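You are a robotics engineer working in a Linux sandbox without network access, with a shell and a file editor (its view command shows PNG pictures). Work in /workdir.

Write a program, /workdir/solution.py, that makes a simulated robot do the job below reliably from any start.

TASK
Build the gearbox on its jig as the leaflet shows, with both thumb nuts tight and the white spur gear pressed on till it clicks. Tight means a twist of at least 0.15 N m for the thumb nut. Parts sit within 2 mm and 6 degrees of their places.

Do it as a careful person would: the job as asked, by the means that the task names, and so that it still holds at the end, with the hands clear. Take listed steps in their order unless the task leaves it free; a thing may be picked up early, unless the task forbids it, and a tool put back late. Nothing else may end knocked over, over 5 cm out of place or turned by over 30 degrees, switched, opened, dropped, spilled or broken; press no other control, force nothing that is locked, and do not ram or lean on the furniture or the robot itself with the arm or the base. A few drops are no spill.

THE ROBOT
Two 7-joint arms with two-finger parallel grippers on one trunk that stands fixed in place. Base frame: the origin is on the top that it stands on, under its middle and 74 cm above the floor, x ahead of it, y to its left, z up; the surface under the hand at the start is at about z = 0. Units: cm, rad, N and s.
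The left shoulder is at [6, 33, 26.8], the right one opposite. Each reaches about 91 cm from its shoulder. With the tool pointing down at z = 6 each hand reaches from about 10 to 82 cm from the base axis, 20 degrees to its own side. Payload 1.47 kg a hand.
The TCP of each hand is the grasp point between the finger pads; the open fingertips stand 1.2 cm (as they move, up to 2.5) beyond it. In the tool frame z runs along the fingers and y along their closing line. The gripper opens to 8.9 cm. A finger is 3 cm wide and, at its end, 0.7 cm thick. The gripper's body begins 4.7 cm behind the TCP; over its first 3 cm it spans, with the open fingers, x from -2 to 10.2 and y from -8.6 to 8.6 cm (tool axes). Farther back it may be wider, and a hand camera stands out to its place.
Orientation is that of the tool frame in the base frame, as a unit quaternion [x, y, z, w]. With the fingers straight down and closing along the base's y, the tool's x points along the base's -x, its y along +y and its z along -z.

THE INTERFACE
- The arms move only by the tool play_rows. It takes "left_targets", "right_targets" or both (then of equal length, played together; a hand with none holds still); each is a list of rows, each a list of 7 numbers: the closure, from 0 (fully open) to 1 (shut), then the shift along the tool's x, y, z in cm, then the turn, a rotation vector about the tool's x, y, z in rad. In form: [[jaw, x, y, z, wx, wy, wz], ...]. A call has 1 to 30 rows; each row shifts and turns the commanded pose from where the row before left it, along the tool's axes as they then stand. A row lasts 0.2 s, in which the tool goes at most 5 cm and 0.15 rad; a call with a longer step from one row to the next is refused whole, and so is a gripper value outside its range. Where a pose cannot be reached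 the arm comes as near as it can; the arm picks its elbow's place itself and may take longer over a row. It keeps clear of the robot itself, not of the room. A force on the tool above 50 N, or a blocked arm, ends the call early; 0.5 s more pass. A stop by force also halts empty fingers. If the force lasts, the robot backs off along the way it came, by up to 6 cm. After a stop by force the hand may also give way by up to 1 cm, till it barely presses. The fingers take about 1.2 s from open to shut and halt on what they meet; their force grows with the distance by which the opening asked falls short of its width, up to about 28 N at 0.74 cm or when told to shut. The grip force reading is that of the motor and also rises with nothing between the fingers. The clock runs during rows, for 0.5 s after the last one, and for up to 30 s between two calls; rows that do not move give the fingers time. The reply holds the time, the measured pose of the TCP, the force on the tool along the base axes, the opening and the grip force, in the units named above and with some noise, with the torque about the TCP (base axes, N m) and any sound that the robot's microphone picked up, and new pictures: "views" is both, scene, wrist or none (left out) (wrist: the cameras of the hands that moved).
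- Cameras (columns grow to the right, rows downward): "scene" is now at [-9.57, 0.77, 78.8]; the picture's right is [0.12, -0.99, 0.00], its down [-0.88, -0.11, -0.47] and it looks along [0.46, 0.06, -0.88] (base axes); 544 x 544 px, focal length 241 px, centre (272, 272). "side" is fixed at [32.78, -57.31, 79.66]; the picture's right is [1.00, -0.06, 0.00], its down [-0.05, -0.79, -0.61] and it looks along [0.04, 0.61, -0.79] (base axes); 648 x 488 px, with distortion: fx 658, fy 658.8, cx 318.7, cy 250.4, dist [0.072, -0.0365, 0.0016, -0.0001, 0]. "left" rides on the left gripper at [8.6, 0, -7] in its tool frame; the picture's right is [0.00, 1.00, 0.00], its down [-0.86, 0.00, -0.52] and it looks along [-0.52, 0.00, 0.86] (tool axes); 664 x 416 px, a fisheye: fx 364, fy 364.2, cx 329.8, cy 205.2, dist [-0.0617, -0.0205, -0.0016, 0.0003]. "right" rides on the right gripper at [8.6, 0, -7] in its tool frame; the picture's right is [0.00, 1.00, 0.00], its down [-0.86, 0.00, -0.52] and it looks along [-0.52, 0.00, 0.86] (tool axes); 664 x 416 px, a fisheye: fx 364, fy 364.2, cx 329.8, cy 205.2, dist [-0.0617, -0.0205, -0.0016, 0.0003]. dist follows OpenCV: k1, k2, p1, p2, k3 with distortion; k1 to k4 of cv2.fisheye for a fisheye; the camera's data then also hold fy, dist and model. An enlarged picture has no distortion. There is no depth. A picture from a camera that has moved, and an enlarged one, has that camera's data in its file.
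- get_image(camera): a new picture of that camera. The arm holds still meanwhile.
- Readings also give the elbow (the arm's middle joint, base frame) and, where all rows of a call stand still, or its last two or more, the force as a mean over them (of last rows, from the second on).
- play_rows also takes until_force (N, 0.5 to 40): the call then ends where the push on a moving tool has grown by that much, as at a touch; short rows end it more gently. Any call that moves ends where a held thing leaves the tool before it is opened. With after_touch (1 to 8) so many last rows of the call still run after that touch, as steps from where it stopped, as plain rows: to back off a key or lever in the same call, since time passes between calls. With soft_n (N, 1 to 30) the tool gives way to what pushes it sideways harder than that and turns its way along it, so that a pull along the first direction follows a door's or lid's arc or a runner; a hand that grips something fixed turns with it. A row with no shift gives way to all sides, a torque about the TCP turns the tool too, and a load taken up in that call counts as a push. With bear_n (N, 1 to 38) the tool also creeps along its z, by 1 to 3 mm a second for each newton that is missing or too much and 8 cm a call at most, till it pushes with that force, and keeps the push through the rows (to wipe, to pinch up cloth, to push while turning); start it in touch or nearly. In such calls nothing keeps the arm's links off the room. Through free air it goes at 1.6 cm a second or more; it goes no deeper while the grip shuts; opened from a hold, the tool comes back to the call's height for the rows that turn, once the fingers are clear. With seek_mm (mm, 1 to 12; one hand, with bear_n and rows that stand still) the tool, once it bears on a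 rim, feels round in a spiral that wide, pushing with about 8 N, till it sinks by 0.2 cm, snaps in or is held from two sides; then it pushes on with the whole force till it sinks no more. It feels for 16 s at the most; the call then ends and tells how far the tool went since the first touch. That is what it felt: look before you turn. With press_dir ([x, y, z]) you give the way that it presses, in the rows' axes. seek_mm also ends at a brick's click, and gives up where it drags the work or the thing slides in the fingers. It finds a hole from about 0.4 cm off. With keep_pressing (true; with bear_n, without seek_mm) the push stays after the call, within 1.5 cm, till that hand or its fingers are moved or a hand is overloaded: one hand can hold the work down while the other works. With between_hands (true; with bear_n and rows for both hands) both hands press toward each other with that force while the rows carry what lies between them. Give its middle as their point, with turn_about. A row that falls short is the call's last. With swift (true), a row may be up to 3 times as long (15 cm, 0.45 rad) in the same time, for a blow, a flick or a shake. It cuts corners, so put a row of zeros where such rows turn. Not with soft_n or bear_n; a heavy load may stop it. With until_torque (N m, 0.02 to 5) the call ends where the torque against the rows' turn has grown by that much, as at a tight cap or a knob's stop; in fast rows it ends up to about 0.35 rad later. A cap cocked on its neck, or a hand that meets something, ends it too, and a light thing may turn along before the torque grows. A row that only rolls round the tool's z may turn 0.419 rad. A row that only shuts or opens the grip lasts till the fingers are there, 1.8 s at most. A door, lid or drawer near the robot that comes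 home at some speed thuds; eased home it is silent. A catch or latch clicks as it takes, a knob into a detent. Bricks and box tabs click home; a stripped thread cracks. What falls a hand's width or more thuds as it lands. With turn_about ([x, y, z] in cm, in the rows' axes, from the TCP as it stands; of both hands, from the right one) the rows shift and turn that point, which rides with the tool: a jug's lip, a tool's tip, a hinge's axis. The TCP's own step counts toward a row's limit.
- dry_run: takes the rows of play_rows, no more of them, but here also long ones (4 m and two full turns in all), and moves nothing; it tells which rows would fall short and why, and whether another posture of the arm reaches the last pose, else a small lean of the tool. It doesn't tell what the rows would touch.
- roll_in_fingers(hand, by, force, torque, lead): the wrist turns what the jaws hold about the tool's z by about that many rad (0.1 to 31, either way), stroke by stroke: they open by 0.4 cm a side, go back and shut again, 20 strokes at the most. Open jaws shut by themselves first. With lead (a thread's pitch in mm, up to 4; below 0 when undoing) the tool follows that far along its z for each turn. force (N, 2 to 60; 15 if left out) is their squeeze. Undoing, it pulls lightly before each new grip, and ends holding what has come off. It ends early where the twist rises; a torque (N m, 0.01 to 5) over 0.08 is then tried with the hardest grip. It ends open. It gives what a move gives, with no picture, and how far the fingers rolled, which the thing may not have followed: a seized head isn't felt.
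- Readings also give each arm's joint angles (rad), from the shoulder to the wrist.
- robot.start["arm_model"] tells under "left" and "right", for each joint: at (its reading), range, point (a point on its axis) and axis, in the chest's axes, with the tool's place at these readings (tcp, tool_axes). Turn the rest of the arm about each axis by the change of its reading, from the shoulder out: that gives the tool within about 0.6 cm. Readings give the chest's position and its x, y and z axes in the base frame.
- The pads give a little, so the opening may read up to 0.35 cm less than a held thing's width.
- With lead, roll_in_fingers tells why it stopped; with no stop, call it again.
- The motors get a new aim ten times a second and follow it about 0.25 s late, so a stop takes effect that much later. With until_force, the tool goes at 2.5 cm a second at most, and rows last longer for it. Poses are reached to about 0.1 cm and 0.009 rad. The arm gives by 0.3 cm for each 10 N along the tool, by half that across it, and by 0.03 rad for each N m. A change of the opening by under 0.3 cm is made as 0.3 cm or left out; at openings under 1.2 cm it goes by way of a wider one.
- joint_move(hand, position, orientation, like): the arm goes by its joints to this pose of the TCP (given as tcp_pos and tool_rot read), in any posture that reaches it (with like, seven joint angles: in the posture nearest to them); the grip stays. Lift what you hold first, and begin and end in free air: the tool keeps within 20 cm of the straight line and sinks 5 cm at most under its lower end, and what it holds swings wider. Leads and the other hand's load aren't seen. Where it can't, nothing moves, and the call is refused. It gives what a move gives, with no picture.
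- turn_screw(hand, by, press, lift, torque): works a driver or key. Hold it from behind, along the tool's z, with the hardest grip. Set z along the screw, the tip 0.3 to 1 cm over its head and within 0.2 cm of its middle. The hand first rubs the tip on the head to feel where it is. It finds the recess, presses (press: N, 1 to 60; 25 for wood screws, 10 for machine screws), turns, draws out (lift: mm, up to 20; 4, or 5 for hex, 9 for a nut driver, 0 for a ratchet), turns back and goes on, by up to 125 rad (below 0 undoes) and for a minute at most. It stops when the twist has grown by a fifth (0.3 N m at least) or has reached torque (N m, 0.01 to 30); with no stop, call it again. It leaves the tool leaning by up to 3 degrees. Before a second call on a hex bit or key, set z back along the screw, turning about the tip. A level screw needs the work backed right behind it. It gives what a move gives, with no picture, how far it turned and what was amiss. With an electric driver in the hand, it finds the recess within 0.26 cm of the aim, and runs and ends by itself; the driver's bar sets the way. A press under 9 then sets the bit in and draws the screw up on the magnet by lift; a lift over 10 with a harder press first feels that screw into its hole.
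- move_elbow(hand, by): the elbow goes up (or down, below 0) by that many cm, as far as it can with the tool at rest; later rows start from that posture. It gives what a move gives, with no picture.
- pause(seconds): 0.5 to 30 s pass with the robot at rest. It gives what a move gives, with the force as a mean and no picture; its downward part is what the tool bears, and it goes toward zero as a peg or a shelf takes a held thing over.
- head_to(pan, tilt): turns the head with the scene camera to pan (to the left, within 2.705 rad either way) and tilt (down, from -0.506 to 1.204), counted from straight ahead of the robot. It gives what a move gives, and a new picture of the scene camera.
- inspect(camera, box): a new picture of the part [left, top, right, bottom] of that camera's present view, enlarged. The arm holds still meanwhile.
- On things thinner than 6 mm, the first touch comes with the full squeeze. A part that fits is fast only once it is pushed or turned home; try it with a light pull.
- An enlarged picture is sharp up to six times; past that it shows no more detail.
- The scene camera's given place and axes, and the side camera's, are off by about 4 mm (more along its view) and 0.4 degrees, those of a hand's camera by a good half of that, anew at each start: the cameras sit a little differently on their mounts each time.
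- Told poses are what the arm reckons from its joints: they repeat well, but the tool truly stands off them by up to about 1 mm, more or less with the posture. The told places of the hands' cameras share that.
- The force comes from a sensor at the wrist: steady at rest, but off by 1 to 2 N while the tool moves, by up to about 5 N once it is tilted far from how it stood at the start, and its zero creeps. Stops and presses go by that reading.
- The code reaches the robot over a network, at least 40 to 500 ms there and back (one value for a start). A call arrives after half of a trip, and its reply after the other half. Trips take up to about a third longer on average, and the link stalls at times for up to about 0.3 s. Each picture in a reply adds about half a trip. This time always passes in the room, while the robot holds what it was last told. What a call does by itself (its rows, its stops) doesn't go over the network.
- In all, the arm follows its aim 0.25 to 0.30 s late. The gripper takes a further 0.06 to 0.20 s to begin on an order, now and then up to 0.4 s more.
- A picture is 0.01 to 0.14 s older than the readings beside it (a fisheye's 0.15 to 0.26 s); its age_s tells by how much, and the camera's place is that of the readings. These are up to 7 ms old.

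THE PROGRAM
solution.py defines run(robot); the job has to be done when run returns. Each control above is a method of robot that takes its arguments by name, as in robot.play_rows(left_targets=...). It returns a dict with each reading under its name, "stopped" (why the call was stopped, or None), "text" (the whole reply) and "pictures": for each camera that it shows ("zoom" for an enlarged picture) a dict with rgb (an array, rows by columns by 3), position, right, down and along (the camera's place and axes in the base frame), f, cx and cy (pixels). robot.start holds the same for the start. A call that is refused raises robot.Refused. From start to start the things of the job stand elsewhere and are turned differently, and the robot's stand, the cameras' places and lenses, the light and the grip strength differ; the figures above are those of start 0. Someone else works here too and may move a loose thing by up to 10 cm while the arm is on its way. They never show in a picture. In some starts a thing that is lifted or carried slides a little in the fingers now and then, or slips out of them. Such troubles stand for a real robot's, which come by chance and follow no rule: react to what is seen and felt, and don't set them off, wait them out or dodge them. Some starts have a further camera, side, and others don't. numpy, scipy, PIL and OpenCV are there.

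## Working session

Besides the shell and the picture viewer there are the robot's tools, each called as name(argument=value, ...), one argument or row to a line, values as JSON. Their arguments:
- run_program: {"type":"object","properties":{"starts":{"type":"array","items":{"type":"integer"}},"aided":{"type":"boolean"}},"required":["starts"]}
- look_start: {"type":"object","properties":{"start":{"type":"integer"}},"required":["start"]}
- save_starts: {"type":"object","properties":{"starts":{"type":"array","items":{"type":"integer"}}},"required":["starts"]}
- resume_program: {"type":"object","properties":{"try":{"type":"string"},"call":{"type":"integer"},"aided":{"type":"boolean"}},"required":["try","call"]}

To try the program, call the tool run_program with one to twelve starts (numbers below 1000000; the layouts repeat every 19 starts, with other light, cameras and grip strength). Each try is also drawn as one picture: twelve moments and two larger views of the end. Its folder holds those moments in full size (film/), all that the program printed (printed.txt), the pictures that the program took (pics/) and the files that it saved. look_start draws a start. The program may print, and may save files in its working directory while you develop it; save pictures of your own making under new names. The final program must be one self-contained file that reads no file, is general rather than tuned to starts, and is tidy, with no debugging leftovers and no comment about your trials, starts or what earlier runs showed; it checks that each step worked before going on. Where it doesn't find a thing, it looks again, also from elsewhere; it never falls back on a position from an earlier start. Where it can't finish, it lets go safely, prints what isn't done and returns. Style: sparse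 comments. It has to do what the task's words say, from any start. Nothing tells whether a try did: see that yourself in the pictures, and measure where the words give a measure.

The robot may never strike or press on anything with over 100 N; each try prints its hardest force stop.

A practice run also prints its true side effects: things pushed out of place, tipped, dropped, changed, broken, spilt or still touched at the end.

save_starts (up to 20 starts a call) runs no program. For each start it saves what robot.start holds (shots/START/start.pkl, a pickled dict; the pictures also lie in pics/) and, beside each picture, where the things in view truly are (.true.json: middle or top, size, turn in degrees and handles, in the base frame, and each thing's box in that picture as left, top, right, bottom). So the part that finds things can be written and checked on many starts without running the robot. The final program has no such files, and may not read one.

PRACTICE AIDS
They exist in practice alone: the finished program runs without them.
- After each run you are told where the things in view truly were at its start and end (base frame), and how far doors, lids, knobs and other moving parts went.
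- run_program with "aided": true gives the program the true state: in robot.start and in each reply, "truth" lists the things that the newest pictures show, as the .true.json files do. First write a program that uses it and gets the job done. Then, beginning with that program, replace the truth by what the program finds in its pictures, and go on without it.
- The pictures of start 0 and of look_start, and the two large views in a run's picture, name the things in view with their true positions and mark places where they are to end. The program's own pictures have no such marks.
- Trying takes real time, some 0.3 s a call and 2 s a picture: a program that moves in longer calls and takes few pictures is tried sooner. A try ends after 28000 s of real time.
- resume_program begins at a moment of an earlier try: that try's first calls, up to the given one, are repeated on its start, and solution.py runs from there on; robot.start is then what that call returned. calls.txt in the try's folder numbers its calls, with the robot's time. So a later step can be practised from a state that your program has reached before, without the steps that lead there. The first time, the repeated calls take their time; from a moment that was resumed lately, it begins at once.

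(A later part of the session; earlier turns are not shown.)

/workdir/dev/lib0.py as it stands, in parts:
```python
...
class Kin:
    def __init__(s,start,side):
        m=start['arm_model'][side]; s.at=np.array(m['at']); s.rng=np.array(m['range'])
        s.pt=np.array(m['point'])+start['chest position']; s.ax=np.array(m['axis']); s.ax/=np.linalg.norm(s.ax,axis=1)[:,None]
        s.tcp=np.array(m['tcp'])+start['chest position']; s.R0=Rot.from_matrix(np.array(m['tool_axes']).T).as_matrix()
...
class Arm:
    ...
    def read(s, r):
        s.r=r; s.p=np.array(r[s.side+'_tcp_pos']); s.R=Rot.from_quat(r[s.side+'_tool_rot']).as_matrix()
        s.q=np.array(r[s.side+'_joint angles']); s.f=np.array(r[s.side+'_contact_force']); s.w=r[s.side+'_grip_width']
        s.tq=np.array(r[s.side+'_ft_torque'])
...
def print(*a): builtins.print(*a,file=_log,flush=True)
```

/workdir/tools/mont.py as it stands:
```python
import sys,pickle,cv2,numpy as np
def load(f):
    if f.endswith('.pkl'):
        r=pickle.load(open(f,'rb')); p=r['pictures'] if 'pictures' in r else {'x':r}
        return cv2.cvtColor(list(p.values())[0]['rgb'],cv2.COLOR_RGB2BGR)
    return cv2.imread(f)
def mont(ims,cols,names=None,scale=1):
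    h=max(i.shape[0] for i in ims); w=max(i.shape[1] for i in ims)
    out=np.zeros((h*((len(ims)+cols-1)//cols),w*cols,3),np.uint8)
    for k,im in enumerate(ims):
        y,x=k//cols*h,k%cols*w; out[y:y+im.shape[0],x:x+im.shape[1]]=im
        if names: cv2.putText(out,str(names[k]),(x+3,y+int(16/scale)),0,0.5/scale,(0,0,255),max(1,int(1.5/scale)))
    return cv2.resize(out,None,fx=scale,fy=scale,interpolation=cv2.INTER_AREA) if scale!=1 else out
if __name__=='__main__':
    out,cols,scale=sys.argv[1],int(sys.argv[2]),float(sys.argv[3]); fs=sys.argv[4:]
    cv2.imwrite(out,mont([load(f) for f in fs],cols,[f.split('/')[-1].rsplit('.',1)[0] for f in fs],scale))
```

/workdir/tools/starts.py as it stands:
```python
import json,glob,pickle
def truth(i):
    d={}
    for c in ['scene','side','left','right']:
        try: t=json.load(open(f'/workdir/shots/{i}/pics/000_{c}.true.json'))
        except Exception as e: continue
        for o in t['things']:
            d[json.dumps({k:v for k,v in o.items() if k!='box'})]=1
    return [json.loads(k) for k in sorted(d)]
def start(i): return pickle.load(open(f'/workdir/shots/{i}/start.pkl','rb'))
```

resume_program(
  try="010_start0",
  call=211,
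  aided=true,
)

```text
start 0: the program ran to its end; ended at 450 s after 18 calls; force stops 0; side effects: none; picture: runs/011_start0/film.png
truly, at the start (base frame, cm): gearbox bearing middle [19.7, 23.8, 1.7], turned -77.0 degrees; gearbox bearing middle [24.4, 24.9, 1.7], turned -77.0 degrees; gearbox bearing middle [29.0, 26.0, 1.7], turned -77.0 degrees; gearbox bearing middle [20.8, 19.1, 1.7], turned -77.0 degrees; gearbox bearing middle [25.5, 20.2, 1.7], turned -77.0 degrees; gearbox bearing middle [30.2, 21.3, 1.7], turned -77.0 degrees; output gear middle [20.3, 3.3, 2.1], turned -2.0 degrees; idler gear middle [37.2, -3.7, 2.1], turned 74.0 degrees; input gear middle [37.4, 17.9, 2.6], turned -68.0 degrees; top plate middle [44.8, 1.7, 0.5], turned -106.0 degrees; thumb nut middle [44.9, 17.2, 0.6], turned -42.0 degrees; thumb nut middle [41.0, -20.5, 0.6], turned -2.0 degrees; spur gear middle [39.1, -19.0, 2.0], turned 19.0 degrees; gear block middle [30.8, -17.2, 0.6], turned -104.0 degrees; bearing board middle [24.9, 22.5, 0.8], turned -77.0 degrees; gearbox leaflet middle [62.4, 14.7, 13.3], turned -88.0 degrees
truly, at the end (base frame, cm): gearbox bearing middle [29.5, 2.4, 6.2], turned -77.0 degrees; gearbox bearing middle [29.5, 6.0, 6.2], turned -76.0 degrees; gearbox bearing middle [29.5, 9.6, 6.2], turned -82.0 degrees; output gear middle [29.5, 2.4, 4.6], turned 0.0 degrees; idler gear middle [29.5, 6.0, 4.6], turned 72.0 degrees; input gear middle [29.5, 9.6, 5.1], turned -69.0 degrees; top plate middle [29.5, 6.0, 5.9], turned -90.0 degrees; thumb nut middle [29.5, 13.6, 6.9], turned -56.0 degrees; thumb nut middle [41.0, -20.5, 0.6], turned -2.0 degrees; spur gear middle [29.5, 9.6, 7.4], turned 18.0 degrees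; bearing board middle [25.0, 22.4, 0.8], turned -76.0 degrees; gear block middle [30.8, -17.2, 0.6], turned -104.0 degrees; gearbox leaflet middle [62.4, 14.7, 13.3], turned -88.0 degrees; sand board middle [29.0, -31.1, 1.7], turned 0.0 degrees; board rest middle [29.0, -34.0, 0.7], turned 0.0 degrees
```

```bash
cd /workdir && grep -v '^left_\|^chest\|^head' runs/011_start0/log.txt | cut -c1-400
```

```text
grip t 426.7 p [29.5   9.6  10.02] err [0.   0.02 0.02] f [-0.1 -0.6  0.4] tq [0.08 0.   0.01] w 1.68 ff 27.4
bear 12 t 429.8 p [29.53  9.69  9.99] err [0. 0. 0.] f [-0.6 -2.  12. ] tq [ 0.02 -0.01  0.01] w 1.68 ff 27.4
time: 429.8
right_tcp_pos: [29.53, 9.69, 9.99]
right_tool_rot: [0.707, 0.707, 0.0, 0.0]
right_contact_force: [-0.6, -2.0, 12.0]
right_mean force: [-0.96, -2.34, 11.49]
right_ft_torque: [0.02, -0.01, 0.01]
right_grip_width: 1.68
right_finger_force: 27.4
right_joint angles: [0.714, 0.25, 0.363, 2.143, -0.127, 0.768, -0.412]
right_elbow: [13.81, -23.68, 54.0]
right joints allow a turn about the tool's z of: [3.665, -3.142]
   truth [('input gea', [29.5, 9.6, 5.1], -69.0, 1), ('spur gear', [29.5, 9.7, 7.5], 18.0, 1)]
  >> ['heard: snap']
bear 20 t 433.2 p [29.52  9.68  9.84] err [0. 0. 0.] f [-0.7 -1.4 18.1] tq [ 0.05 -0.02  0.01] w 1.68 ff 27.8
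time: 433.2
right_tcp_pos: [29.52, 9.68, 9.84]
right_tool_rot: [0.707, 0.707, 0.004, -0.001]
right_contact_force: [-0.7, -1.4, 18.1]
right_mean force: [-1.38, -2.53, 18.71]
right_ft_torque: [0.05, -0.02, 0.01]
right_grip_width: 1.68
right_finger_force: 27.8
right_joint angles: [0.712, 0.248, 0.365, 2.154, -0.127, 0.752, -0.412]
right_elbow: [13.8, -23.8, 54.0]
right joints allow a turn about the tool's z of: [3.665, -3.316]
heard: snap
   truth [('input gea', [29.5, 9.6, 5.1], -69.0, 1), ('spur gear', [29.5, 9.7, 7.4], 18.0, 1)]
bear 26 t 436.5 p [29.51  9.67  9.71] err [0. 0. 0.] f [-0.8 -1.3 25.1] tq [0.01 0.02 0.01] w 1.68 ff 28.6
time: 436.5
right_tcp_pos: [29.51, 9.67, 9.71]
right_tool_rot: [0.707, 0.707, 0.001, 0.002]
right_contact_force: [-0.8, -1.3, 25.1]
right_mean force: [-1.4, -2.09, 24.71]
right_ft_torque: [0.01, 0.02, 0.01]
right_grip_width: 1.68
right_finger_force: 28.6
right_joint angles: [0.716, 0.255, 0.363, 2.147, -0.134, 0.761, -0.407]
right_elbow: [13.9, -23.6, 53.89]
right joints allow a turn about the tool's z of: [3.665, -3.316]
   truth [('input gea', [29.5, 9.6, 5.1], -69.0, 0), ('spur gear', [29.5, 9.6, 7.4], 18.0, 0)]
bear 32 t 439.9 p [29.5   9.67  9.7 ] err [0. 0. 0.] f [-0.6 -1.3 33. ] tq [-0.01  0.    0.01] w 1.68 ff 27.9
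time: 439.9
right_tcp_pos: [29.5, 9.67, 9.7]
right_tool_rot: [0.708, 0.707, 0.001, 0.001]
right_contact_force: [-0.6, -1.3, 33.0]
right_mean force: [-0.95, -1.65, 31.54]
right_ft_torque: [-0.01, 0.0, 0.01]
right_grip_width: 1.68
right_finger_force: 27.9
right_joint angles: [0.716, 0.253, 0.363, 2.149, -0.134, 0.757, -0.403]
right_elbow: [13.9, -23.7, 53.89]
right joints allow a turn about the tool's z of: [3.665, -3.316]
   truth [('input gea', [29.5, 9.6, 5.1], -69.0, 0), ('spur gear', [29.5, 9.7, 7.4], 18.0, 0)]
bear 38 t 443.2 p [29.52  9.66  9.69] err [0. 0. 0.] f [-0.4  0.1 36.8] tq [ 0.07 -0.01  0.01] w 1.68 ff 27.7
time: 443.2
right_tcp_pos: [29.52, 9.66, 9.69]
right_tool_rot: [0.707, 0.707, 0.001, 0.001]
right_contact_force: [-0.4, 0.1, 36.8]
right_mean force: [-0.82, -0.98, 37.28]
right_ft_torque: [0.07, -0.01, 0.01]
right_grip_width: 1.68
right_finger_force: 27.7
right_joint angles: [0.712, 0.255, 0.365, 2.149, -0.131, 0.757, -0.408]
right_elbow: [14.01, -23.69, 53.88]
right joints allow a turn about the tool's z of: [3.665, -3.316]
   truth [('input gea', [29.5, 9.6, 5.1], -69.0, 0), ('spur gear', [29.5, 9.6, 7.4], 18.0, 0)]
pull t 446.1 p [29.47  9.54  9.72] err [-0.05 -0.12 -0.97] f [ 2.2  5.4 19.8] tq [ 0.38 -0.2   0.01] w 1.68 ff 27.2
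pull t 447.2 p [29.43  9.5   9.72] err [-0.04 -0.04 -1.  ] f [ 4.3  8.  16.4] tq [ 0.41 -0.28  0.02] w 1.68 ff 27.8
   truth [('input gea', [29.5, 9.5, 5.1], -69.0, 1), ('spur gear', [29.5, 9.5, 7.4], 18.0, 0)]
   truth [('input gea', [29.5, 9.6, 5.1], -69.0, 0), ('spur gear', [29.5, 9.6, 7.4], 18.0, 0)]
75.1893424987793
```

View /workdir/runs/011_start0/film.png

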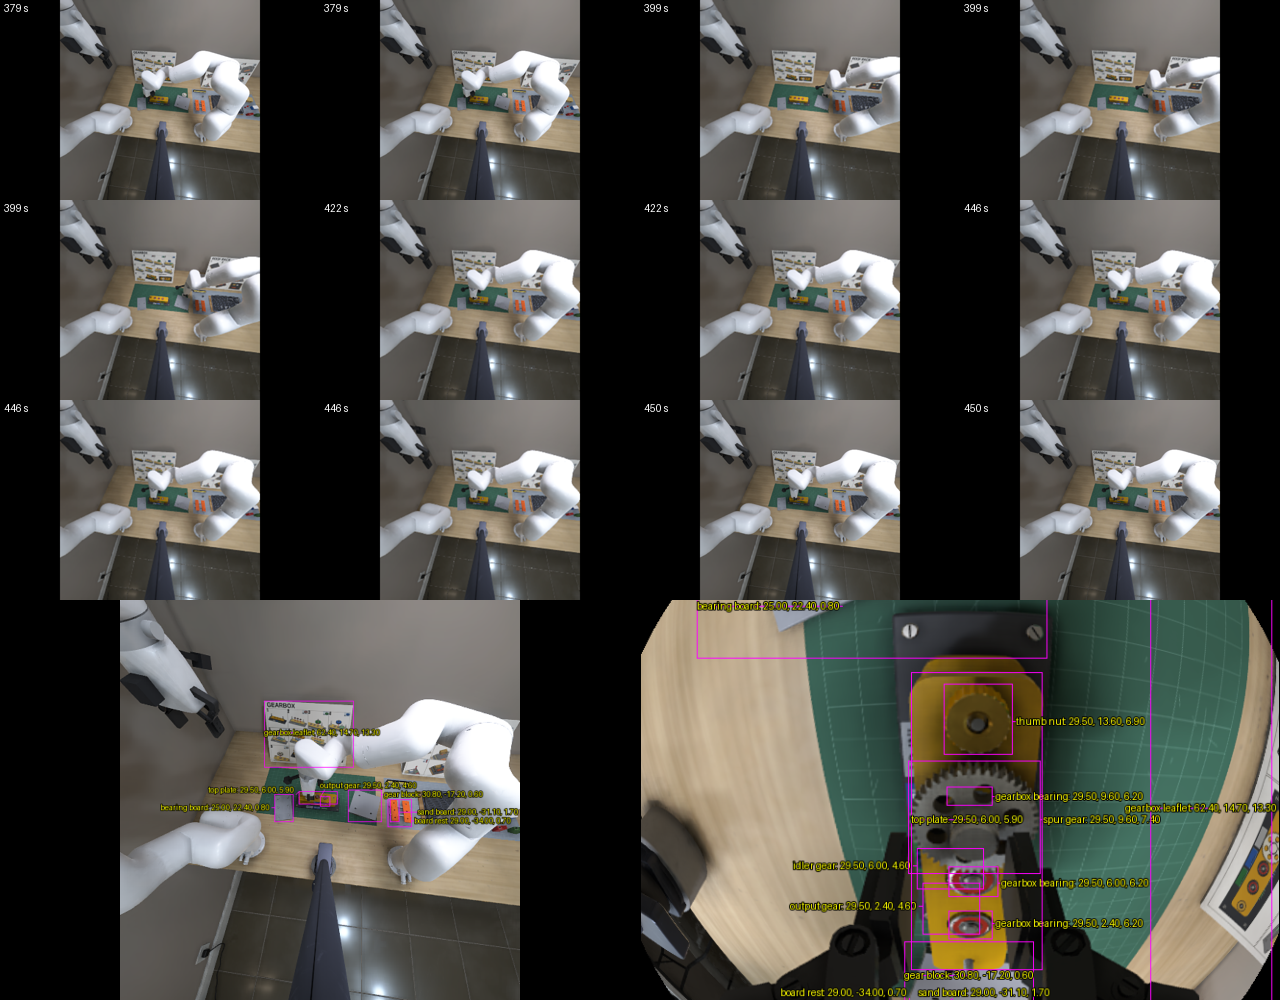

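```bash
cd /workdir && python3 - <<'EOF'
import sys; sys.path.insert(0,'tools')
from starts import *
for i in range(19):
    T=truth(i); s=start(i)
    out=[]
    for o in T:
        n=o['name']
        if n=='gearbox bearing' or 'leaflet' in n and 'gearbox' not in n: continue
        if not any(k in n for k in('gear','plate','thumb','bearing')): continue
        out.append('%s(%g,%g,%g%s)'%(n.replace(' gear','').replace('thumb ','').replace('top ','').replace('bearing ','').replace('gear ','').replace('gearbox ','')[:5],*o['centre'],(',T%d'%o['tilt'] if o['tilt'] else '')+(',y%d'%o['yaw'] if 'plate' in n or 'board' in n else '')))
    print(i,' '.join(out),'L',[round(v) for v in s['left_tcp_pos']],'R',[round(v) for v in s['right_tcp_pos']])
s=start(0); print(s.keys()); print(s['arm_model']['left']); print(s['arm_model']['right'])
EOF
```

```text
0 board(24.9,22.5,0.8,y-77) block(30.8,-17.2,0.6) leafl(62.4,14.7,13.3) idler(37.2,-3.7,2.1) input(37.4,17.9,2.6) outpu(20.3,3.3,2.1) spur(39.1,-19,2) nut(41,-20.5,0.6) nut(44.9,17.2,0.6) plate(44.8,1.7,0.5,y-106) L [39, 25, 30] R [45, -12, 28]
1 idler(12,18,1.8,T37) input(49.2,11.4,2.6) outpu(34.9,36.3,2.1) spur(32.8,25.1,0.8) nut(15.1,30.6,0.6) nut(37.7,12,0.6) plate(7.6,55.7,0.5,y-67) L [7, 73, 37] R [39, 2, 36]
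2 idler(9.8,13.9,2.1) input(23.2,43.2,2.6) outpu(47.1,16.8,2.1) spur(24.2,32.4,1.3,T12) nut(17.2,36.3,0.6) nut(37.9,56,0.6) plate(40.2,35.1,0.5,y-111) L [7, 73, 36] R [46, 5, 27]
3 board(20,21.6,0.8,y-72) block(15.8,-19.2,0.6) leafl(51.7,-0.3,13.3) idler(24.6,-3.3,2.1) input(16.1,4.5,3.4) outpu(13.6,-5.3,2.1) spur(12,-16.5,2) nut(30.9,30,0.6) nut(32.6,12.4,0.6) plate(33.3,-0.1,0.5,y-103) L [33, 21, 36] R [38, -8, 34]
4 board(13.2,18,0.8,y-118) block(26.3,-19,0.6) leafl(56.1,7.6,13.3) idler(31.2,-2,1.8,T38) input(38.3,5.1,2.6) outpu(12,-17.1,2.1) spur(38,-13.2,0.8) nut(15.4,-9.6,0.6) nut(36.7,21.8,0.6) plate(35.2,6.2,0.5,y-84) L [39, 25, 29] R [37, -12, 32]
5 board(30.5,19.3,0.8,y-55) block(31.3,-24,0.6) leafl(60.9,-7.7,13.3) idler(45,-22.4,2.1) input(37.6,3.7,2.6) outpu(21.5,-13.1,2.1) spur(45.3,-10.5,1.3,T14) nut(19.2,-0.5,0.6) nut(23,7.2,0.6) plate(44.4,-0.2,0.5,y81) L [36, 15, 34] R [37, -13, 36]
6 block(29.9,-19.1,0.6) leafl(61.1,4.9,13.3) idler(45.9,15.9,2.1) input(37.8,-3.8,2.6) outpu(45.9,-3.7,2.1) spur(29,-22.8,2) nut(15,-14.3,0.6) nut(23.4,-6.4,0.6) plate(36.6,8.2,0.5,y-97) L [38, 26, 32] R [37, -14, 35]
7 board(32.5,26.2,0.8,y-96) block(31.3,-14,0.6) leafl(60.6,3.5,13.3) idler(17.2,-6,2.1) input(7.2,-6.9,2.6) outpu(45.9,-22.1,2.1) spur(22.7,3.7,0.8) nut(17.9,-20,0.6) nut(21.3,9.9,0.6) plate(43.5,7,0.5,y-85) L [37, 27, 34] R [38, -8, 29]
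8 board(40.1,13.5,0.8,y-98) block(31.3,-24,0.6) leafl(61,-6.2,13.3) idler(43.5,-17.2,2.1) input(20.5,-31.2,2.6) outpu(18,-7.7,2.1) spur(34,-13.6,1.4,T16) nut(11.1,-3.7,0.6) nut(27.6,30.6,0.6) plate(42.2,-3.4,0.5,y-78) L [35, 17, 36] R [42, -19, 31]
9 board(25.3,21.7,0.8,y-115) block(26.3,-19,0.6) leafl(57.2,3.7,13.3) idler(10.2,-10.4,2.1) input(31,-6.4,2.6) outpu(12.3,5.4,2.1) spur(35.8,-27.5,0.8) nut(17.9,30.9,0.6) nut(41.3,-10.5,0.6) plate(39,5,0.5,y-90) L [32, 22, 38] R [46, -6, 35]
10 board(32.1,18.9,0.8,y-113) block(26.3,-19,0.6) leafl(56.9,5.5,13.3) idler(18.5,3.7,2.1) input(42.1,-18.7,2.6) outpu(3.7,-11.8,2.1) spur(28.4,-18,2) nut(29.8,2.9,0.6) nut(43.6,-11.5,0.6) plate(37.4,1.1,0.5,y-75) L [35, 18, 37] R [38, -11, 34]
11 board(26.5,15.8,0.8,y-118) block(26.3,-29,0.6) leafl(54.8,-16.3,13.3) idler(21.9,-21.1,2.1) input(38.3,-38.4,2.6) outpu(40.3,-13,2.1) spur(37.9,-22.6,0.8) nut(36.5,4.9,0.6) nut(41.1,4.9,0.6) plate(32.7,-7.8,0.5,y-87) L [38, 10, 35] R [36, -16, 38]
12 block(38.9,-26.9,0.6) leafl(59.8,-1,13.3) idler(48,-32.6,1.8,T38) input(17,-0.1,2.6) outpu(31.6,-22.2,2.1,T20) spur(35.6,-8.9,1.4,T14) nut(42.9,9.5,0.6) nut(47,-6.6,0.6) plate(39.6,-7.2,0.5,y82) L [37, 12, 37] R [44, -16, 28]
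13 board(27,18.2,0.8,y-89) block(27.1,-24.2,0.6) leafl(62,3.2,13.3) idler(22.4,-9.2,1.8,T38) input(42.9,-0.3,2.3,T36) outpu(35,-6,2.1,T19) spur(35,-18.6,1.6,T22) nut(36.6,1.9,0.6) nut(45.4,15.9,0.6) plate(43.4,-1.4,0.5,y-86) L [35, 17, 34] R [42, -19, 31]
14 block(31.3,-24,0.6) leafl(60,-10.8,13.3) idler(21.8,3.3,2.1) input(9.2,-10.8,2.6) outpu(34.6,-2.6,2.1) spur(19.1,-33,0.8) nut(33.2,28.2,0.6) nut(45.1,8.9,0.6) plate(40.5,-4,0.5,y-87) L [36, 16, 37] R [43, -18, 28]
15 board(36.6,28.5,0.8,y-125) block(35.4,-16.4,0.6) leafl(60.3,9.2,13.3) idler(21.7,0.7,2.1) input(36.6,12.4,2.6) outpu(8.6,-18.1,2.1) spur(45.6,-17.9,1.5,T19) nut(22.2,10.4,0.6) nut(46.5,12.6,0.6) plate(39.5,3.3,0.5,y-84) L [39, 25, 30] R [39, -7, 32]
16 leafl(50.1,-1.6,13.3) idler(29.7,-18.9,2.1) input(7.5,4.1,2.6) outpu(6.3,-21.1,2.1) spur(29.9,-27.9,0.8) nut(32.5,24.7,0.6) nut(35.7,-9,0.6) plate(31.4,2.7,0.5,y-90) L [38, 10, 37] R [42, -25, 35]
17 board(38.2,19.1,0.8,y-86) block(25.9,-25.4,0.6) leafl(59.5,-3.6,13.3) idler(21.1,-12.9,2.1) input(41.3,-23.1,2.6) outpu(38.3,3.9,2.1) spur(18.4,-30.1,1.6,T21) nut(12.2,25.9,0.6) nut(46.4,-31.1,0.6) plate(41.4,-7.4,0.5,y-109) L [44, 15, 27] R [37, -14, 35]
18 board(35.4,29.8,0.8,y-75) block(32.5,-14,0.6) leafl(61.5,7.7,13.3) idler(12.6,8.6,2.1) input(41.6,20.8,2.6) outpu(34.5,3.1,2.1) spur(35.3,-10.6,2) nut(16.7,28.5,0.6) nut(45.1,-22.9,0.6) plate(45.1,5.8,0.5,y-100) L [34, 32, 36] R [46, -2, 34]
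dict_keys(['stopped', 'text', 'time', 'left_tcp_pos', 'left_tool_rot', 'left_contact_force', 'left_ft_torque', 'left_grip_width', 'left_finger_force', 'left_joint angles', 'left_elbow', 'right_tcp_pos', 'right_tool_rot', 'right_contact_force', 'right_ft_torque', 'right_grip_width', 'right_finger_force', 'right_joint angles', 'right_elbow', 'chest position', 'chest axes', 'head pan, tilt', 'pictures', 'arm_model'])
{'at': [1.40045, -0.83008, -0.81123, 2.2506, -0.56671, 1.54025, -2.33752], 'range': [[-3.05433, 3.05433], [-2.02458, 2.05949], [-3.05433, 3.05433], [-0.05236, 3.15905], [-3.05433, 3.05433], [-1.65806, 3.10669], [-3.05433, 3.05433]], 'point': [[6.0, 33.0, 0.0], [6.0, 33.0, 0.0], [2.33, 54.31, 19.78], [6.5, 52.55, 22.45], [33.44, 30.72, 27.99], [33.44, 30.72, 27.99], [38.75, 25.26, 18.3]], 'axis': [[0.0, 0.0, -1.0], [0.9855, 0.1696, 0.0], [0.1251, -0.7272, -0.6749], [0.5956, 0.5991, -0.5351], [-0.6957, 0.7177, 0.0291], [0.7181, 0.696, 0.0018], [-0.0023, -0.0002, 1.0]], 'slides': [False, False, False, False, False, False, False], 'tcp': [38.78, 25.27, 3.32], 'tool_axes': [[-1.0, -0.003, -0.0023], [-0.003, 1.0, 0.0002], [0.0023, 0.0002, -1.0]]}
{'at': [0.72361, -0.13107, -0.21502, 2.03278, -0.02967, 1.23744, -2.62183], 'range': [[-3.05433, 3.05433], [-2.02458, 2.05949], [-3.05433, 3.05433], [-0.05236, 3.15905], [-3.05433, 3.05433], [-1.65806, 3.10669], [-3.05433, 3.05433]], 'point': [[6.0, -33.0, 0.0], [6.0, -33.0, 0.0], [3.13, -35.53, 29.05], [7.68, -33.01, 29.72], [38.08, -15.86, 25.82], [38.08, -15.86, 25.82], [44.67, -12.09, 16.12]], 'axis': [[0.0, 0.0, 1.0], [-0.6621, 0.7494, 0.0], [-0.0979, -0.0865, 0.9914], [-0.4884, 0.8722, 0.0279], [0.8199, 0.4695, -0.3276], [-0.497, 0.8678, -0.0001], [-0.0004, -0.0003, -1.0]], 'slides': [False, False, False, False, False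, False, False], 'tcp': [44.67, -12.09, 1.14], 'tool_axes': [[-1.0, -0.0004, 0.0004], [-0.0004, 1.0, -0.0003], [-0.0004, -0.0003, -1.0]]}
```

View /workdir/view/scenes0.png

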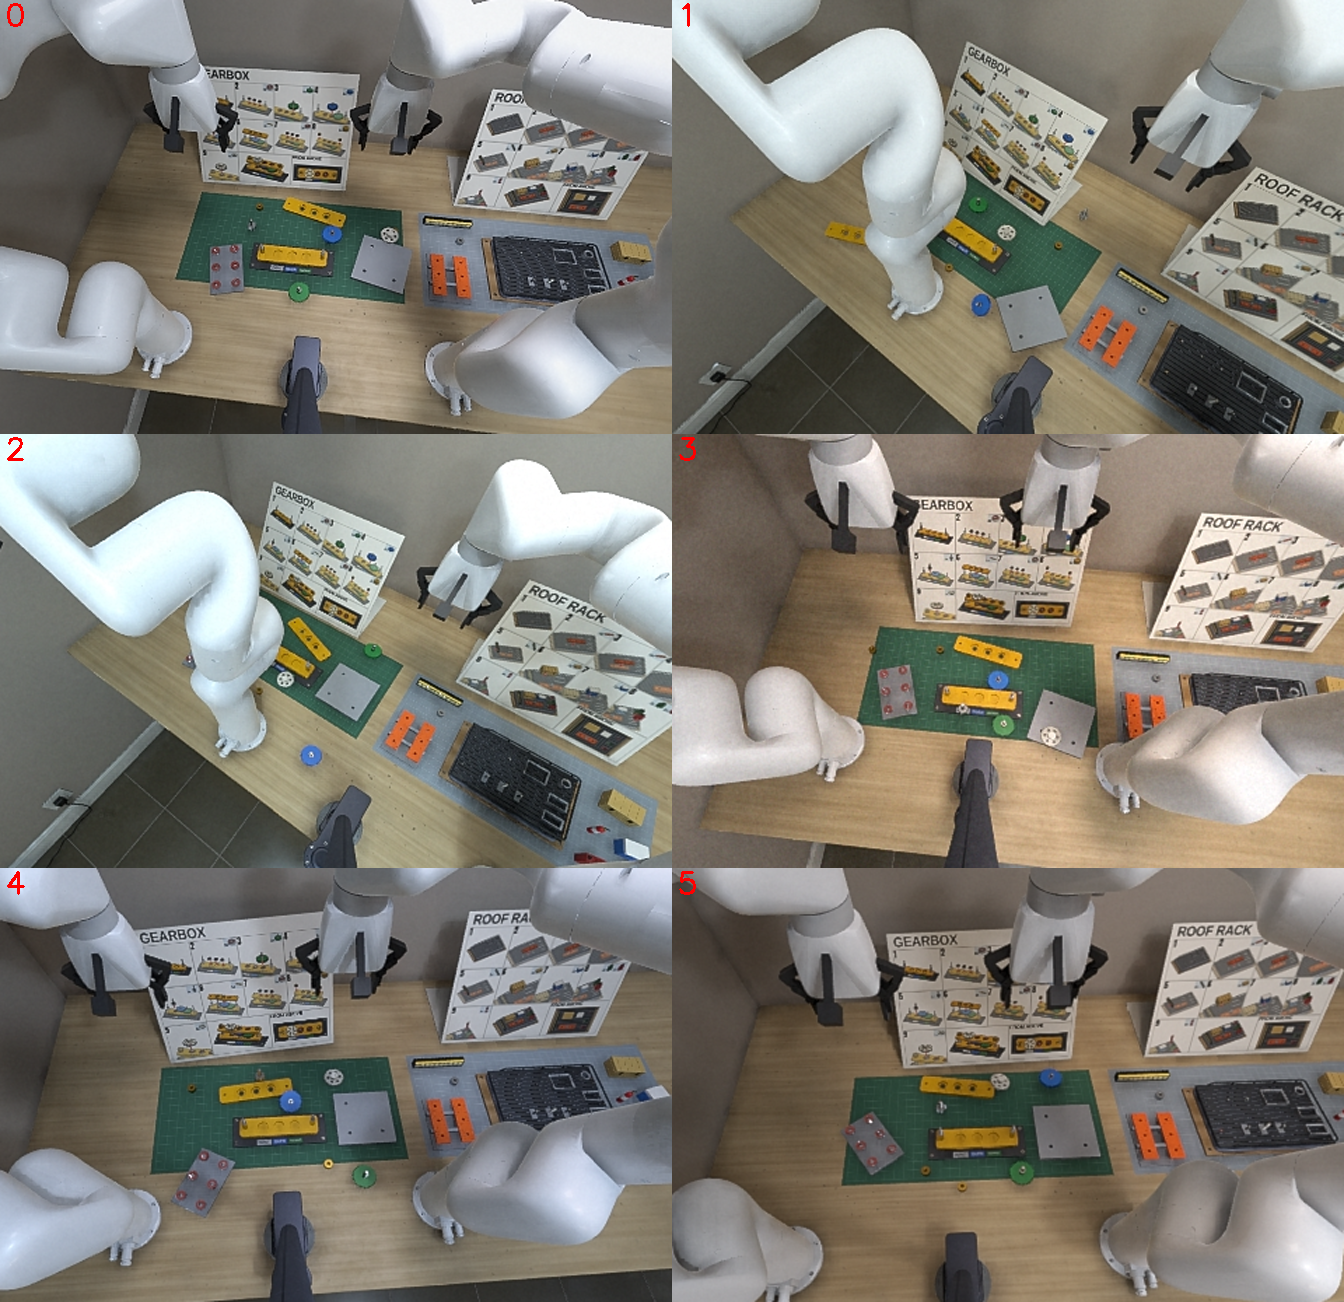

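```bash
cd /workdir && ls runs/006_start0/*.pkl | xargs -n1 basename | tr '\n' ' '; python3 tools/mont.py view/a.png 4 0.55 runs/006_start0/{idl,out,inp,brg,spur,nut}{0,1}.pkl; cat dev/e2.py
```

```text
brg0.pkl brg1.pkl fing0.pkl fing100.pkl fing25.pkl fing50.pkl fing65.pkl fing75.pkl fing90.pkl idl0.pkl idl1.pkl inp0.pkl inp1.pkl jig0.pkl jig1.pkl nut0.pkl nut1.pkl out0.pkl out1.pkl plate0.pkl plate1.pkl post0.pkl post1.pkl sc.pkl sd.pkl spur0.pkl spur1.pkl def run(robot):
    t0=time.time()
    a=Arm(robot,'right'); pi=np.pi
    l=Arm(robot,'left')
    l.jump([20,31,52],facing(-0.2)); l.log(); keep('sc',robot.get_image(camera='scene')); keep('sd',robot.get_image(camera='side'))
    a.jump([40,-5,22],facing(pi/2)); a.log()
    for n,p,h in [('idl',[37.2,-3.7,2.1],3.5),('out',[20.3,3.3,2.1],3.5),('inp',[37.4,17.9,2.6],3),('brg',[25.5,20.2,1.7],2),('spur',[39.1,-19.0,2],3.5),('plate',[44.8,1.7,.9],4),('nut',[44.9,17.2,.6],1.6),('jig',[29.5,4.8,2.5],5),('post',[29.5,-2.8,5],3.5)]:
        p=np.array(p)
        for k,(az,back,z) in enumerate([(pi/2,2,8.5+p[2]*0.3),(0,8.6,13)]):
          try:
            R=facing(az)
            if k==0: a.go(a.cp*[1,1,0]+[0,0,13])
            a.jump(np.r_[p[:2]-R[:2,0]*back*k,13],R)
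            if k==0: a.go(np.r_[p[:2]+R[:2,0]*back,10.5 if n in('jig','post') else z])
            a.log(n); a.shot(f'{n}{k}',p,h)
          except robot.Refused as e: print(n,k,e)
    a.jump([22,-8,10],facing(pi/2)); a.log()
    for jaw in (0,0.25,0.5,0.65,0.75,0.9,1.0):
        a.grip(jaw); a.grip(jaw)
        a.go([22,-8,3.2])
        r=a.go([22,-8,0.5],step=0.1,until_force=3); a.log('touch %.2f'%jaw)
        r=robot.pause(seconds=0.5); a.read(r); a.log()
        a.go([22,-8,4])
        a.shot('fing%d'%(jaw*100))
    print(time.time()-t0)
```

View /workdir/view/a.png

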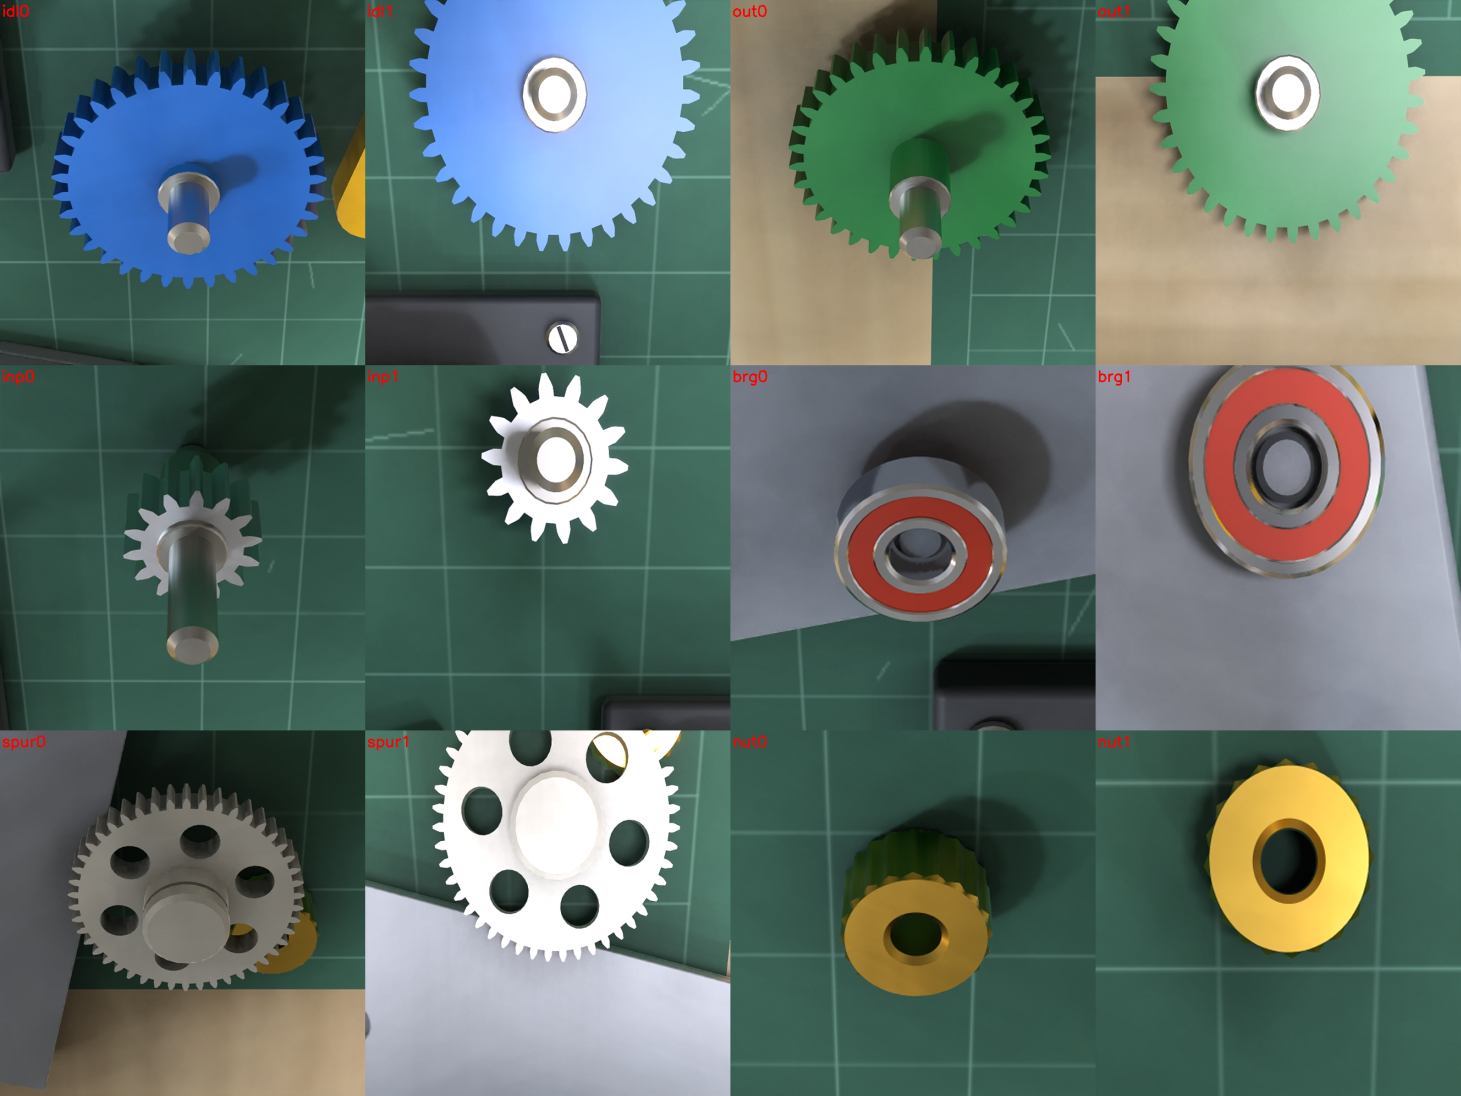

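```bash
mkdir -p /workdir/src && cd /workdir && cat > src/a_head.py <<'EOF'
"""Builds the gearbox on its jig. Lengths are in cm, angles in rad."""
import cv2
import numpy as np
from scipy import ndimage
from scipy.spatial.transform import Rotation

PI = np.pi
X, Y, Z = np.eye(3)


class Trouble(Exception):
    """A step did not work out."""


def unit(v):
    return v / np.maximum(np.linalg.norm(v, axis=-1, keepdims=True), 1e-9)


def norm(v):
    return np.linalg.norm(v, axis=-1)


def dot(a, b):
    return (a * b).sum(-1)


def wrap(a, period=2 * PI):
    return (a + period / 2) % period - period / 2


def rot(v):
    v = np.asarray(v, float)
    return Rotation.from_rotvec(v.reshape(-1, 3)).as_matrix().reshape(v.shape + (3,))


def rotvec(R):
    return Rotation.from_matrix(R).as_rotvec()


def heading(a):
    return np.stack([np.cos(a), np.sin(a), 0 * a], -1)


def frame(z, x):
    """Axes with the given z, and x as near the given one as can be."""
    z, x = np.broadcast_arrays(unit(z), x)
    y = unit(np.cross(z, x))
    return np.stack([np.cross(y, z), y, z], -1)


def facing(a):
    """Tool pointing down, with its camera side toward the azimuth a."""
    return frame(-Z, heading(a))


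def tilt_of(axis):
    return float(np.arccos(np.clip(axis[2], -1, 1)))


def chain(a, b, n, r):
    """Balls (x, y, z, radius) in a row."""
    return np.c_[np.linspace(a, b, n), np.full(n, r)]
EOF
cat > src/b_kin.py <<'EOF'


# ---------------------------------------------------------------- the arm's geometry

# Balls that enclose each link, with all joints at zero, measured from the shoulder.
LINKS = [
    (0, chain([0, 0, -23], [0, 0, -12], 3, 6.3)),
    (1, chain([0, 0, -6], [0, 0, 0], 2, 6.8)),
    (2, np.r_[chain([0, 6, 0], [0, 6, 9], 3, 6.3), chain([0, 3, 14], [0, 0, 19], 2, 6.0)]),
    (3, chain([0, 0, 23], [5.25, 0, 29.3], 2, 6.0)),
    (4, np.r_[chain([5.25, -6, 29.3], [11, -5, 21], 3, 5.6), chain([13, -2, 16], [13, 0, 12], 2, 5.4)]),
    (5, np.r_[chain([13, 0, 8], [13, -3, 1], 3, 5.0), chain([13, -3, -5], [13, 2, -5], 2, 5.0)]),
    (6, chain([20.6, 0, -3], [20.6, 0, -12], 3, 5.0)),
]


def hand_balls(opening):
    """Balls that enclose the gripper and its camera, in the tool frame."""
    face, tip = opening / 2, fingertip(opening)
    balls = [chain([0, -2.2, -11], [0, 2.2, -11], 2, 4.0), chain([0, -3, -7.2], [0, 3, -7.2], 3, 2.9),
             chain([4.5, 0, -8.5], [8.6, 0, -7.8], 3, 2.4)]
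    for s in (-1, 1):
        for back, out, r, n in [(0.4, 0.35, 0.42, 4), (1.2, 0.4, 0.5, 4), (2.1, 0.45, 0.58, 3), (3.1, 0.6, 0.7, 3),
                                (4.4, 1.2, 1.2, 2), (6.1, 2.4, 1.5, 2)]:
            edge = max(1.55 - r, 0.4)
            balls.append(chain([-edge, s * (face + out), tip - back], [edge, s * (face + out), tip - back], n, r))
        balls.append([[0, s * (face + 6.2) / 2, -6.4, 2.0]])
    return np.vstack(balls)


def fingertip(opening):
    """How far the fingertips stand beyond the TCP."""
    return float(np.sqrt(5.5 ** 2 - (opening / 2 - 0.9) ** 2) - 2.98)


class Kinematics:
    def __init__(self, model, chest):
        self.limits = np.array(model['range'])
        self.point, self.axis = np.array(model['point']) + chest, unit(np.array(model['axis']))
        self.tcp = np.array(model['tcp']) + chest
        self.tool = Rotation.from_matrix(np.array(model['tool_axes']).T).as_matrix()
        R, t = self.links(-np.array(model['at']))
        self.point = np.einsum('kij,kj->ki', R[:7], self.point) + t[:7]
        self.axis = np.einsum('kij,kj->ki', R[:7], self.axis)
        self.tcp, self.tool = R[7] @ self.tcp + t[7], R[7] @ self.tool
        self.shoulder = self.point[1]
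        self.owner = np.concatenate([[k] * len(b) for k, b in LINKS])
        self.balls = np.vstack([b for _, b in LINKS]) + np.r_[self.shoulder, 0]

    def links(self, q):
        """Rotation and shift of each link, for any array of postures."""
        turns = rot(self.axis * q[..., None])
        R, t = [np.broadcast_to(np.eye(3), q.shape[:-1] + (3, 3))], [np.zeros(q.shape[:-1] + (3,))]
        for k in range(7):
            R.append(R[k] @ turns[..., k, :, :])
            t.append(t[k] + (R[k] - R[k + 1]) @ self.point[k])
        return np.stack(R, -3), np.stack(t, -2)

    def pose(self, q):
        R, t = self.links(q)
        return R[..., 7, :, :] @ self.tcp + t[..., 7, :], R[..., 7, :, :] @ self.tool

    def body(self, q, hand):
        """Middles and radii of the links' balls, followed by the hand's."""
        R, t = self.links(q)
        arm = np.einsum('...kij,kj->...ki', R[..., self.owner, :, :], self.balls[:, :3]) + t[..., self.owner, :]
        local = hand[:, :3] @ self.tool.T + self.tcp
        tool = np.einsum('...ij,kj->...ki', R[..., 7, :, :], local) + t[..., 7:, :]
        return np.concatenate([arm, tool], -2), np.r_[self.balls[:, 3], hand[:, 3]]

    def postures(self, p, R):
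        """All postures that reach a pose, in steps of the last joint."""
        a = self.axis
        q7 = np.tile(np.linspace(-2.95, 2.95, 119), 2)
        branch = np.repeat([1, -1], 119)[:, None]
        R6 = R @ self.tool.T @ rot(-q7[:, None] * a[6])
        reach = p + R6 @ (self.point[5] - self.tcp) - self.shoulder
        upper, fore = self.point[3] - self.shoulder, self.point[5] - self.point[3]
        c, s = upper @ fore, upper @ np.cross(a[3], fore)
        bend = (dot(reach, reach) - upper @ upper - fore @ fore) / 2 / np.hypot(c, s)
        q4 = (np.arctan2(s, c) - np.arccos(np.clip(bend, -1, 1)) + 1) % (2 * PI) - 1
        R4 = rot(q4[:, None] * a[3])
        home, a5, a6 = unit(upper + R4 @ fore), R4 @ a[4], R6 @ a[5]
        across = unit(reach) - dot(unit(reach), a6)[:, None] * a6
        k = (dot(home, a5) / np.maximum(norm(across), 1e-6))[:, None]
        forearm = k * unit(across) + branch * np.sqrt(np.clip(1 - k * k, 0, 1)) * np.cross(a6, unit(across))
        R3 = frame(reach, forearm) @ frame(home, a5).swapaxes(1, 2)
        q1, q2 = np.arctan2(R3[:, 1, 2], R3[:, 0, 2]), np.arccos(np.clip(R3[:, 2, 2], -1, 1))
        q3 = np.arctan2(R3[:, 2, 1], -R3[:, 2, 0])
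        wrist = (R3 @ R4).swapaxes(1, 2) @ R6
        m, n = wrist @ a[5], a[4] @ wrist
        q5 = np.arctan2(m @ np.cross(a[4], a[5]), m @ a[5])
        q6 = -np.arctan2(n @ np.cross(a[5], a[4]), n @ a[4])
        sense = np.sign([a[0, 2], a[1, 1], a[2, 2], 1, 1, 1, 1])
        real = (np.abs(bend) < 0.995) & (np.abs(k[:, 0]) < 1)
        q = np.vstack([np.stack([wrap(q1 + f), g * q2, wrap(q3 + f), q4, q5, q6, q7], 1)[real] * sense
                       for f, g in ((0, 1), (PI, -1))])
        return q[self.room(q) > 0.06]

    def room(self, q):
        return np.minimum(q - self.limits[:, 0], self.limits[:, 1] - q).min(-1)

    def follow(self, q, p, R):
        """The postures that the arm slides into from q on its way to a pose, and which of them arrive."""
        q = q.copy()
        for _ in range(12):
            L, t = self.links(q)
            at = L[:, 7] @ self.tcp + t[:, 7]
            miss = np.c_[(p - at) / 30, rotvec(R @ (L[:, 7] @ self.tool).swapaxes(1, 2))]
            if np.abs(miss).max() < 1e-3:
                break
            axes = np.einsum('nkij,kj->nki', L[:, :7], self.axis)
            points = np.einsum('nkij,kj->nki', L[:, :7], self.point) + t[:, :7]
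            J = np.concatenate([np.cross(axes, at[:, None] - points) / 30, axes], 2)
            step = (J @ np.linalg.solve(J.swapaxes(1, 2) @ J + 1e-4 * np.eye(6), miss[..., None]))[..., 0]
            q += step / np.maximum(1, np.abs(step).max(1, keepdims=True) / 0.2)
        return q, (np.abs(miss).max(1) < 3e-3) & (self.room(q) > 0.03)
EOF
cat > tools/load.py <<'EOF'
import sys,glob,os
sys.path.insert(0,'/workdir/tools')
def source(upto='z'):
    return ''.join(open(f).read() for f in sorted(glob.glob('/workdir/src/*.py')) if os.path.basename(f)[0]<=upto)
def load(g,upto='z'):
    for f in sorted(glob.glob('/workdir/src/*.py')):
        if os.path.basename(f)[0]<=upto: exec(compile(open(f).read(),f,'exec'),g)
    g['np'].set_printoptions(suppress=True,linewidth=200,precision=3)
EOF
cat > dev/t_kin.py <<'EOF'
import sys; sys.path.insert(0,'/workdir/tools')
from load import load; load(globals(),'b')
from starts import *; from mont import mont
import time
ims=[]
for i in (0,1,11):
  s=start(i)
  for cam in ('scene','side'):
    c=s['pictures'][cam]; im=cv2.resize(c['rgb'][...,::-1],None,fx=1.5,fy=1.5); ov=im.copy()
    for side in ('left','right'):
        k=Kinematics(s['arm_model'][side],np.array(s['chest position'])); q=np.array(s[side+'_joint angles'])
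        if cam=='scene':
            p,R=k.pose(q); t=time.time(); Q=k.postures(p,R); dt=time.time()-t
            P,RR=k.pose(Q); print(i,side,len(Q),dt,np.abs(P-p).max(),np.abs(RR-R).max(),np.abs(Q-q).max(1).min(),p-s[side+'_tcp_pos'])
            if i==0: print(k.point-k.shoulder,k.axis,k.tcp-k.shoulder,k.tool)
        C,r=k.body(q,hand_balls(8.88))
        if side=='left' and cam=='scene': print('extent',(C[:,1]+r).max())
        for cc,rr in zip(C,r):
            d=cc-c['position']; n=unit(d); F=frame(n,X+0.1*Y); a=np.linspace(0,2*PI,40)
            pts=d+rr*(np.cos(a)[:,None]*F[:,0]+np.sin(a)[:,None]*F[:,1])
            z=pts@c['along']
            if z.min()<2: continue
            uv=np.c_[pts@c['right'],pts@c['down']]/z[:,None]*c['f']+[c['cx'],c['cy']]
            cv2.polylines(im,[np.round(uv*1.5).astype(np.int32)],True,(0,0,255),1,cv2.LINE_AA)
    ims.append(im)
cv2.imwrite('view/a.png',mont(ims[:4],2,scale=0.9))
EOF
python3 dev/t_kin.py
```

```text
Traceback (most recent call last):
  File "/workdir/dev/t_kin.py", line 14, in <module>
    P,RR=k.pose(Q); print(i,side,len(Q),dt,np.abs(P-p).max(),np.abs(RR-R).max(),np.abs(Q-q).max(1).min(),p-s[side+'_tcp_pos'])
                                           ~~~~~~~~~~~~~~~^^
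ValueError: zero-size array to reduction operation maximum which has no identity
```

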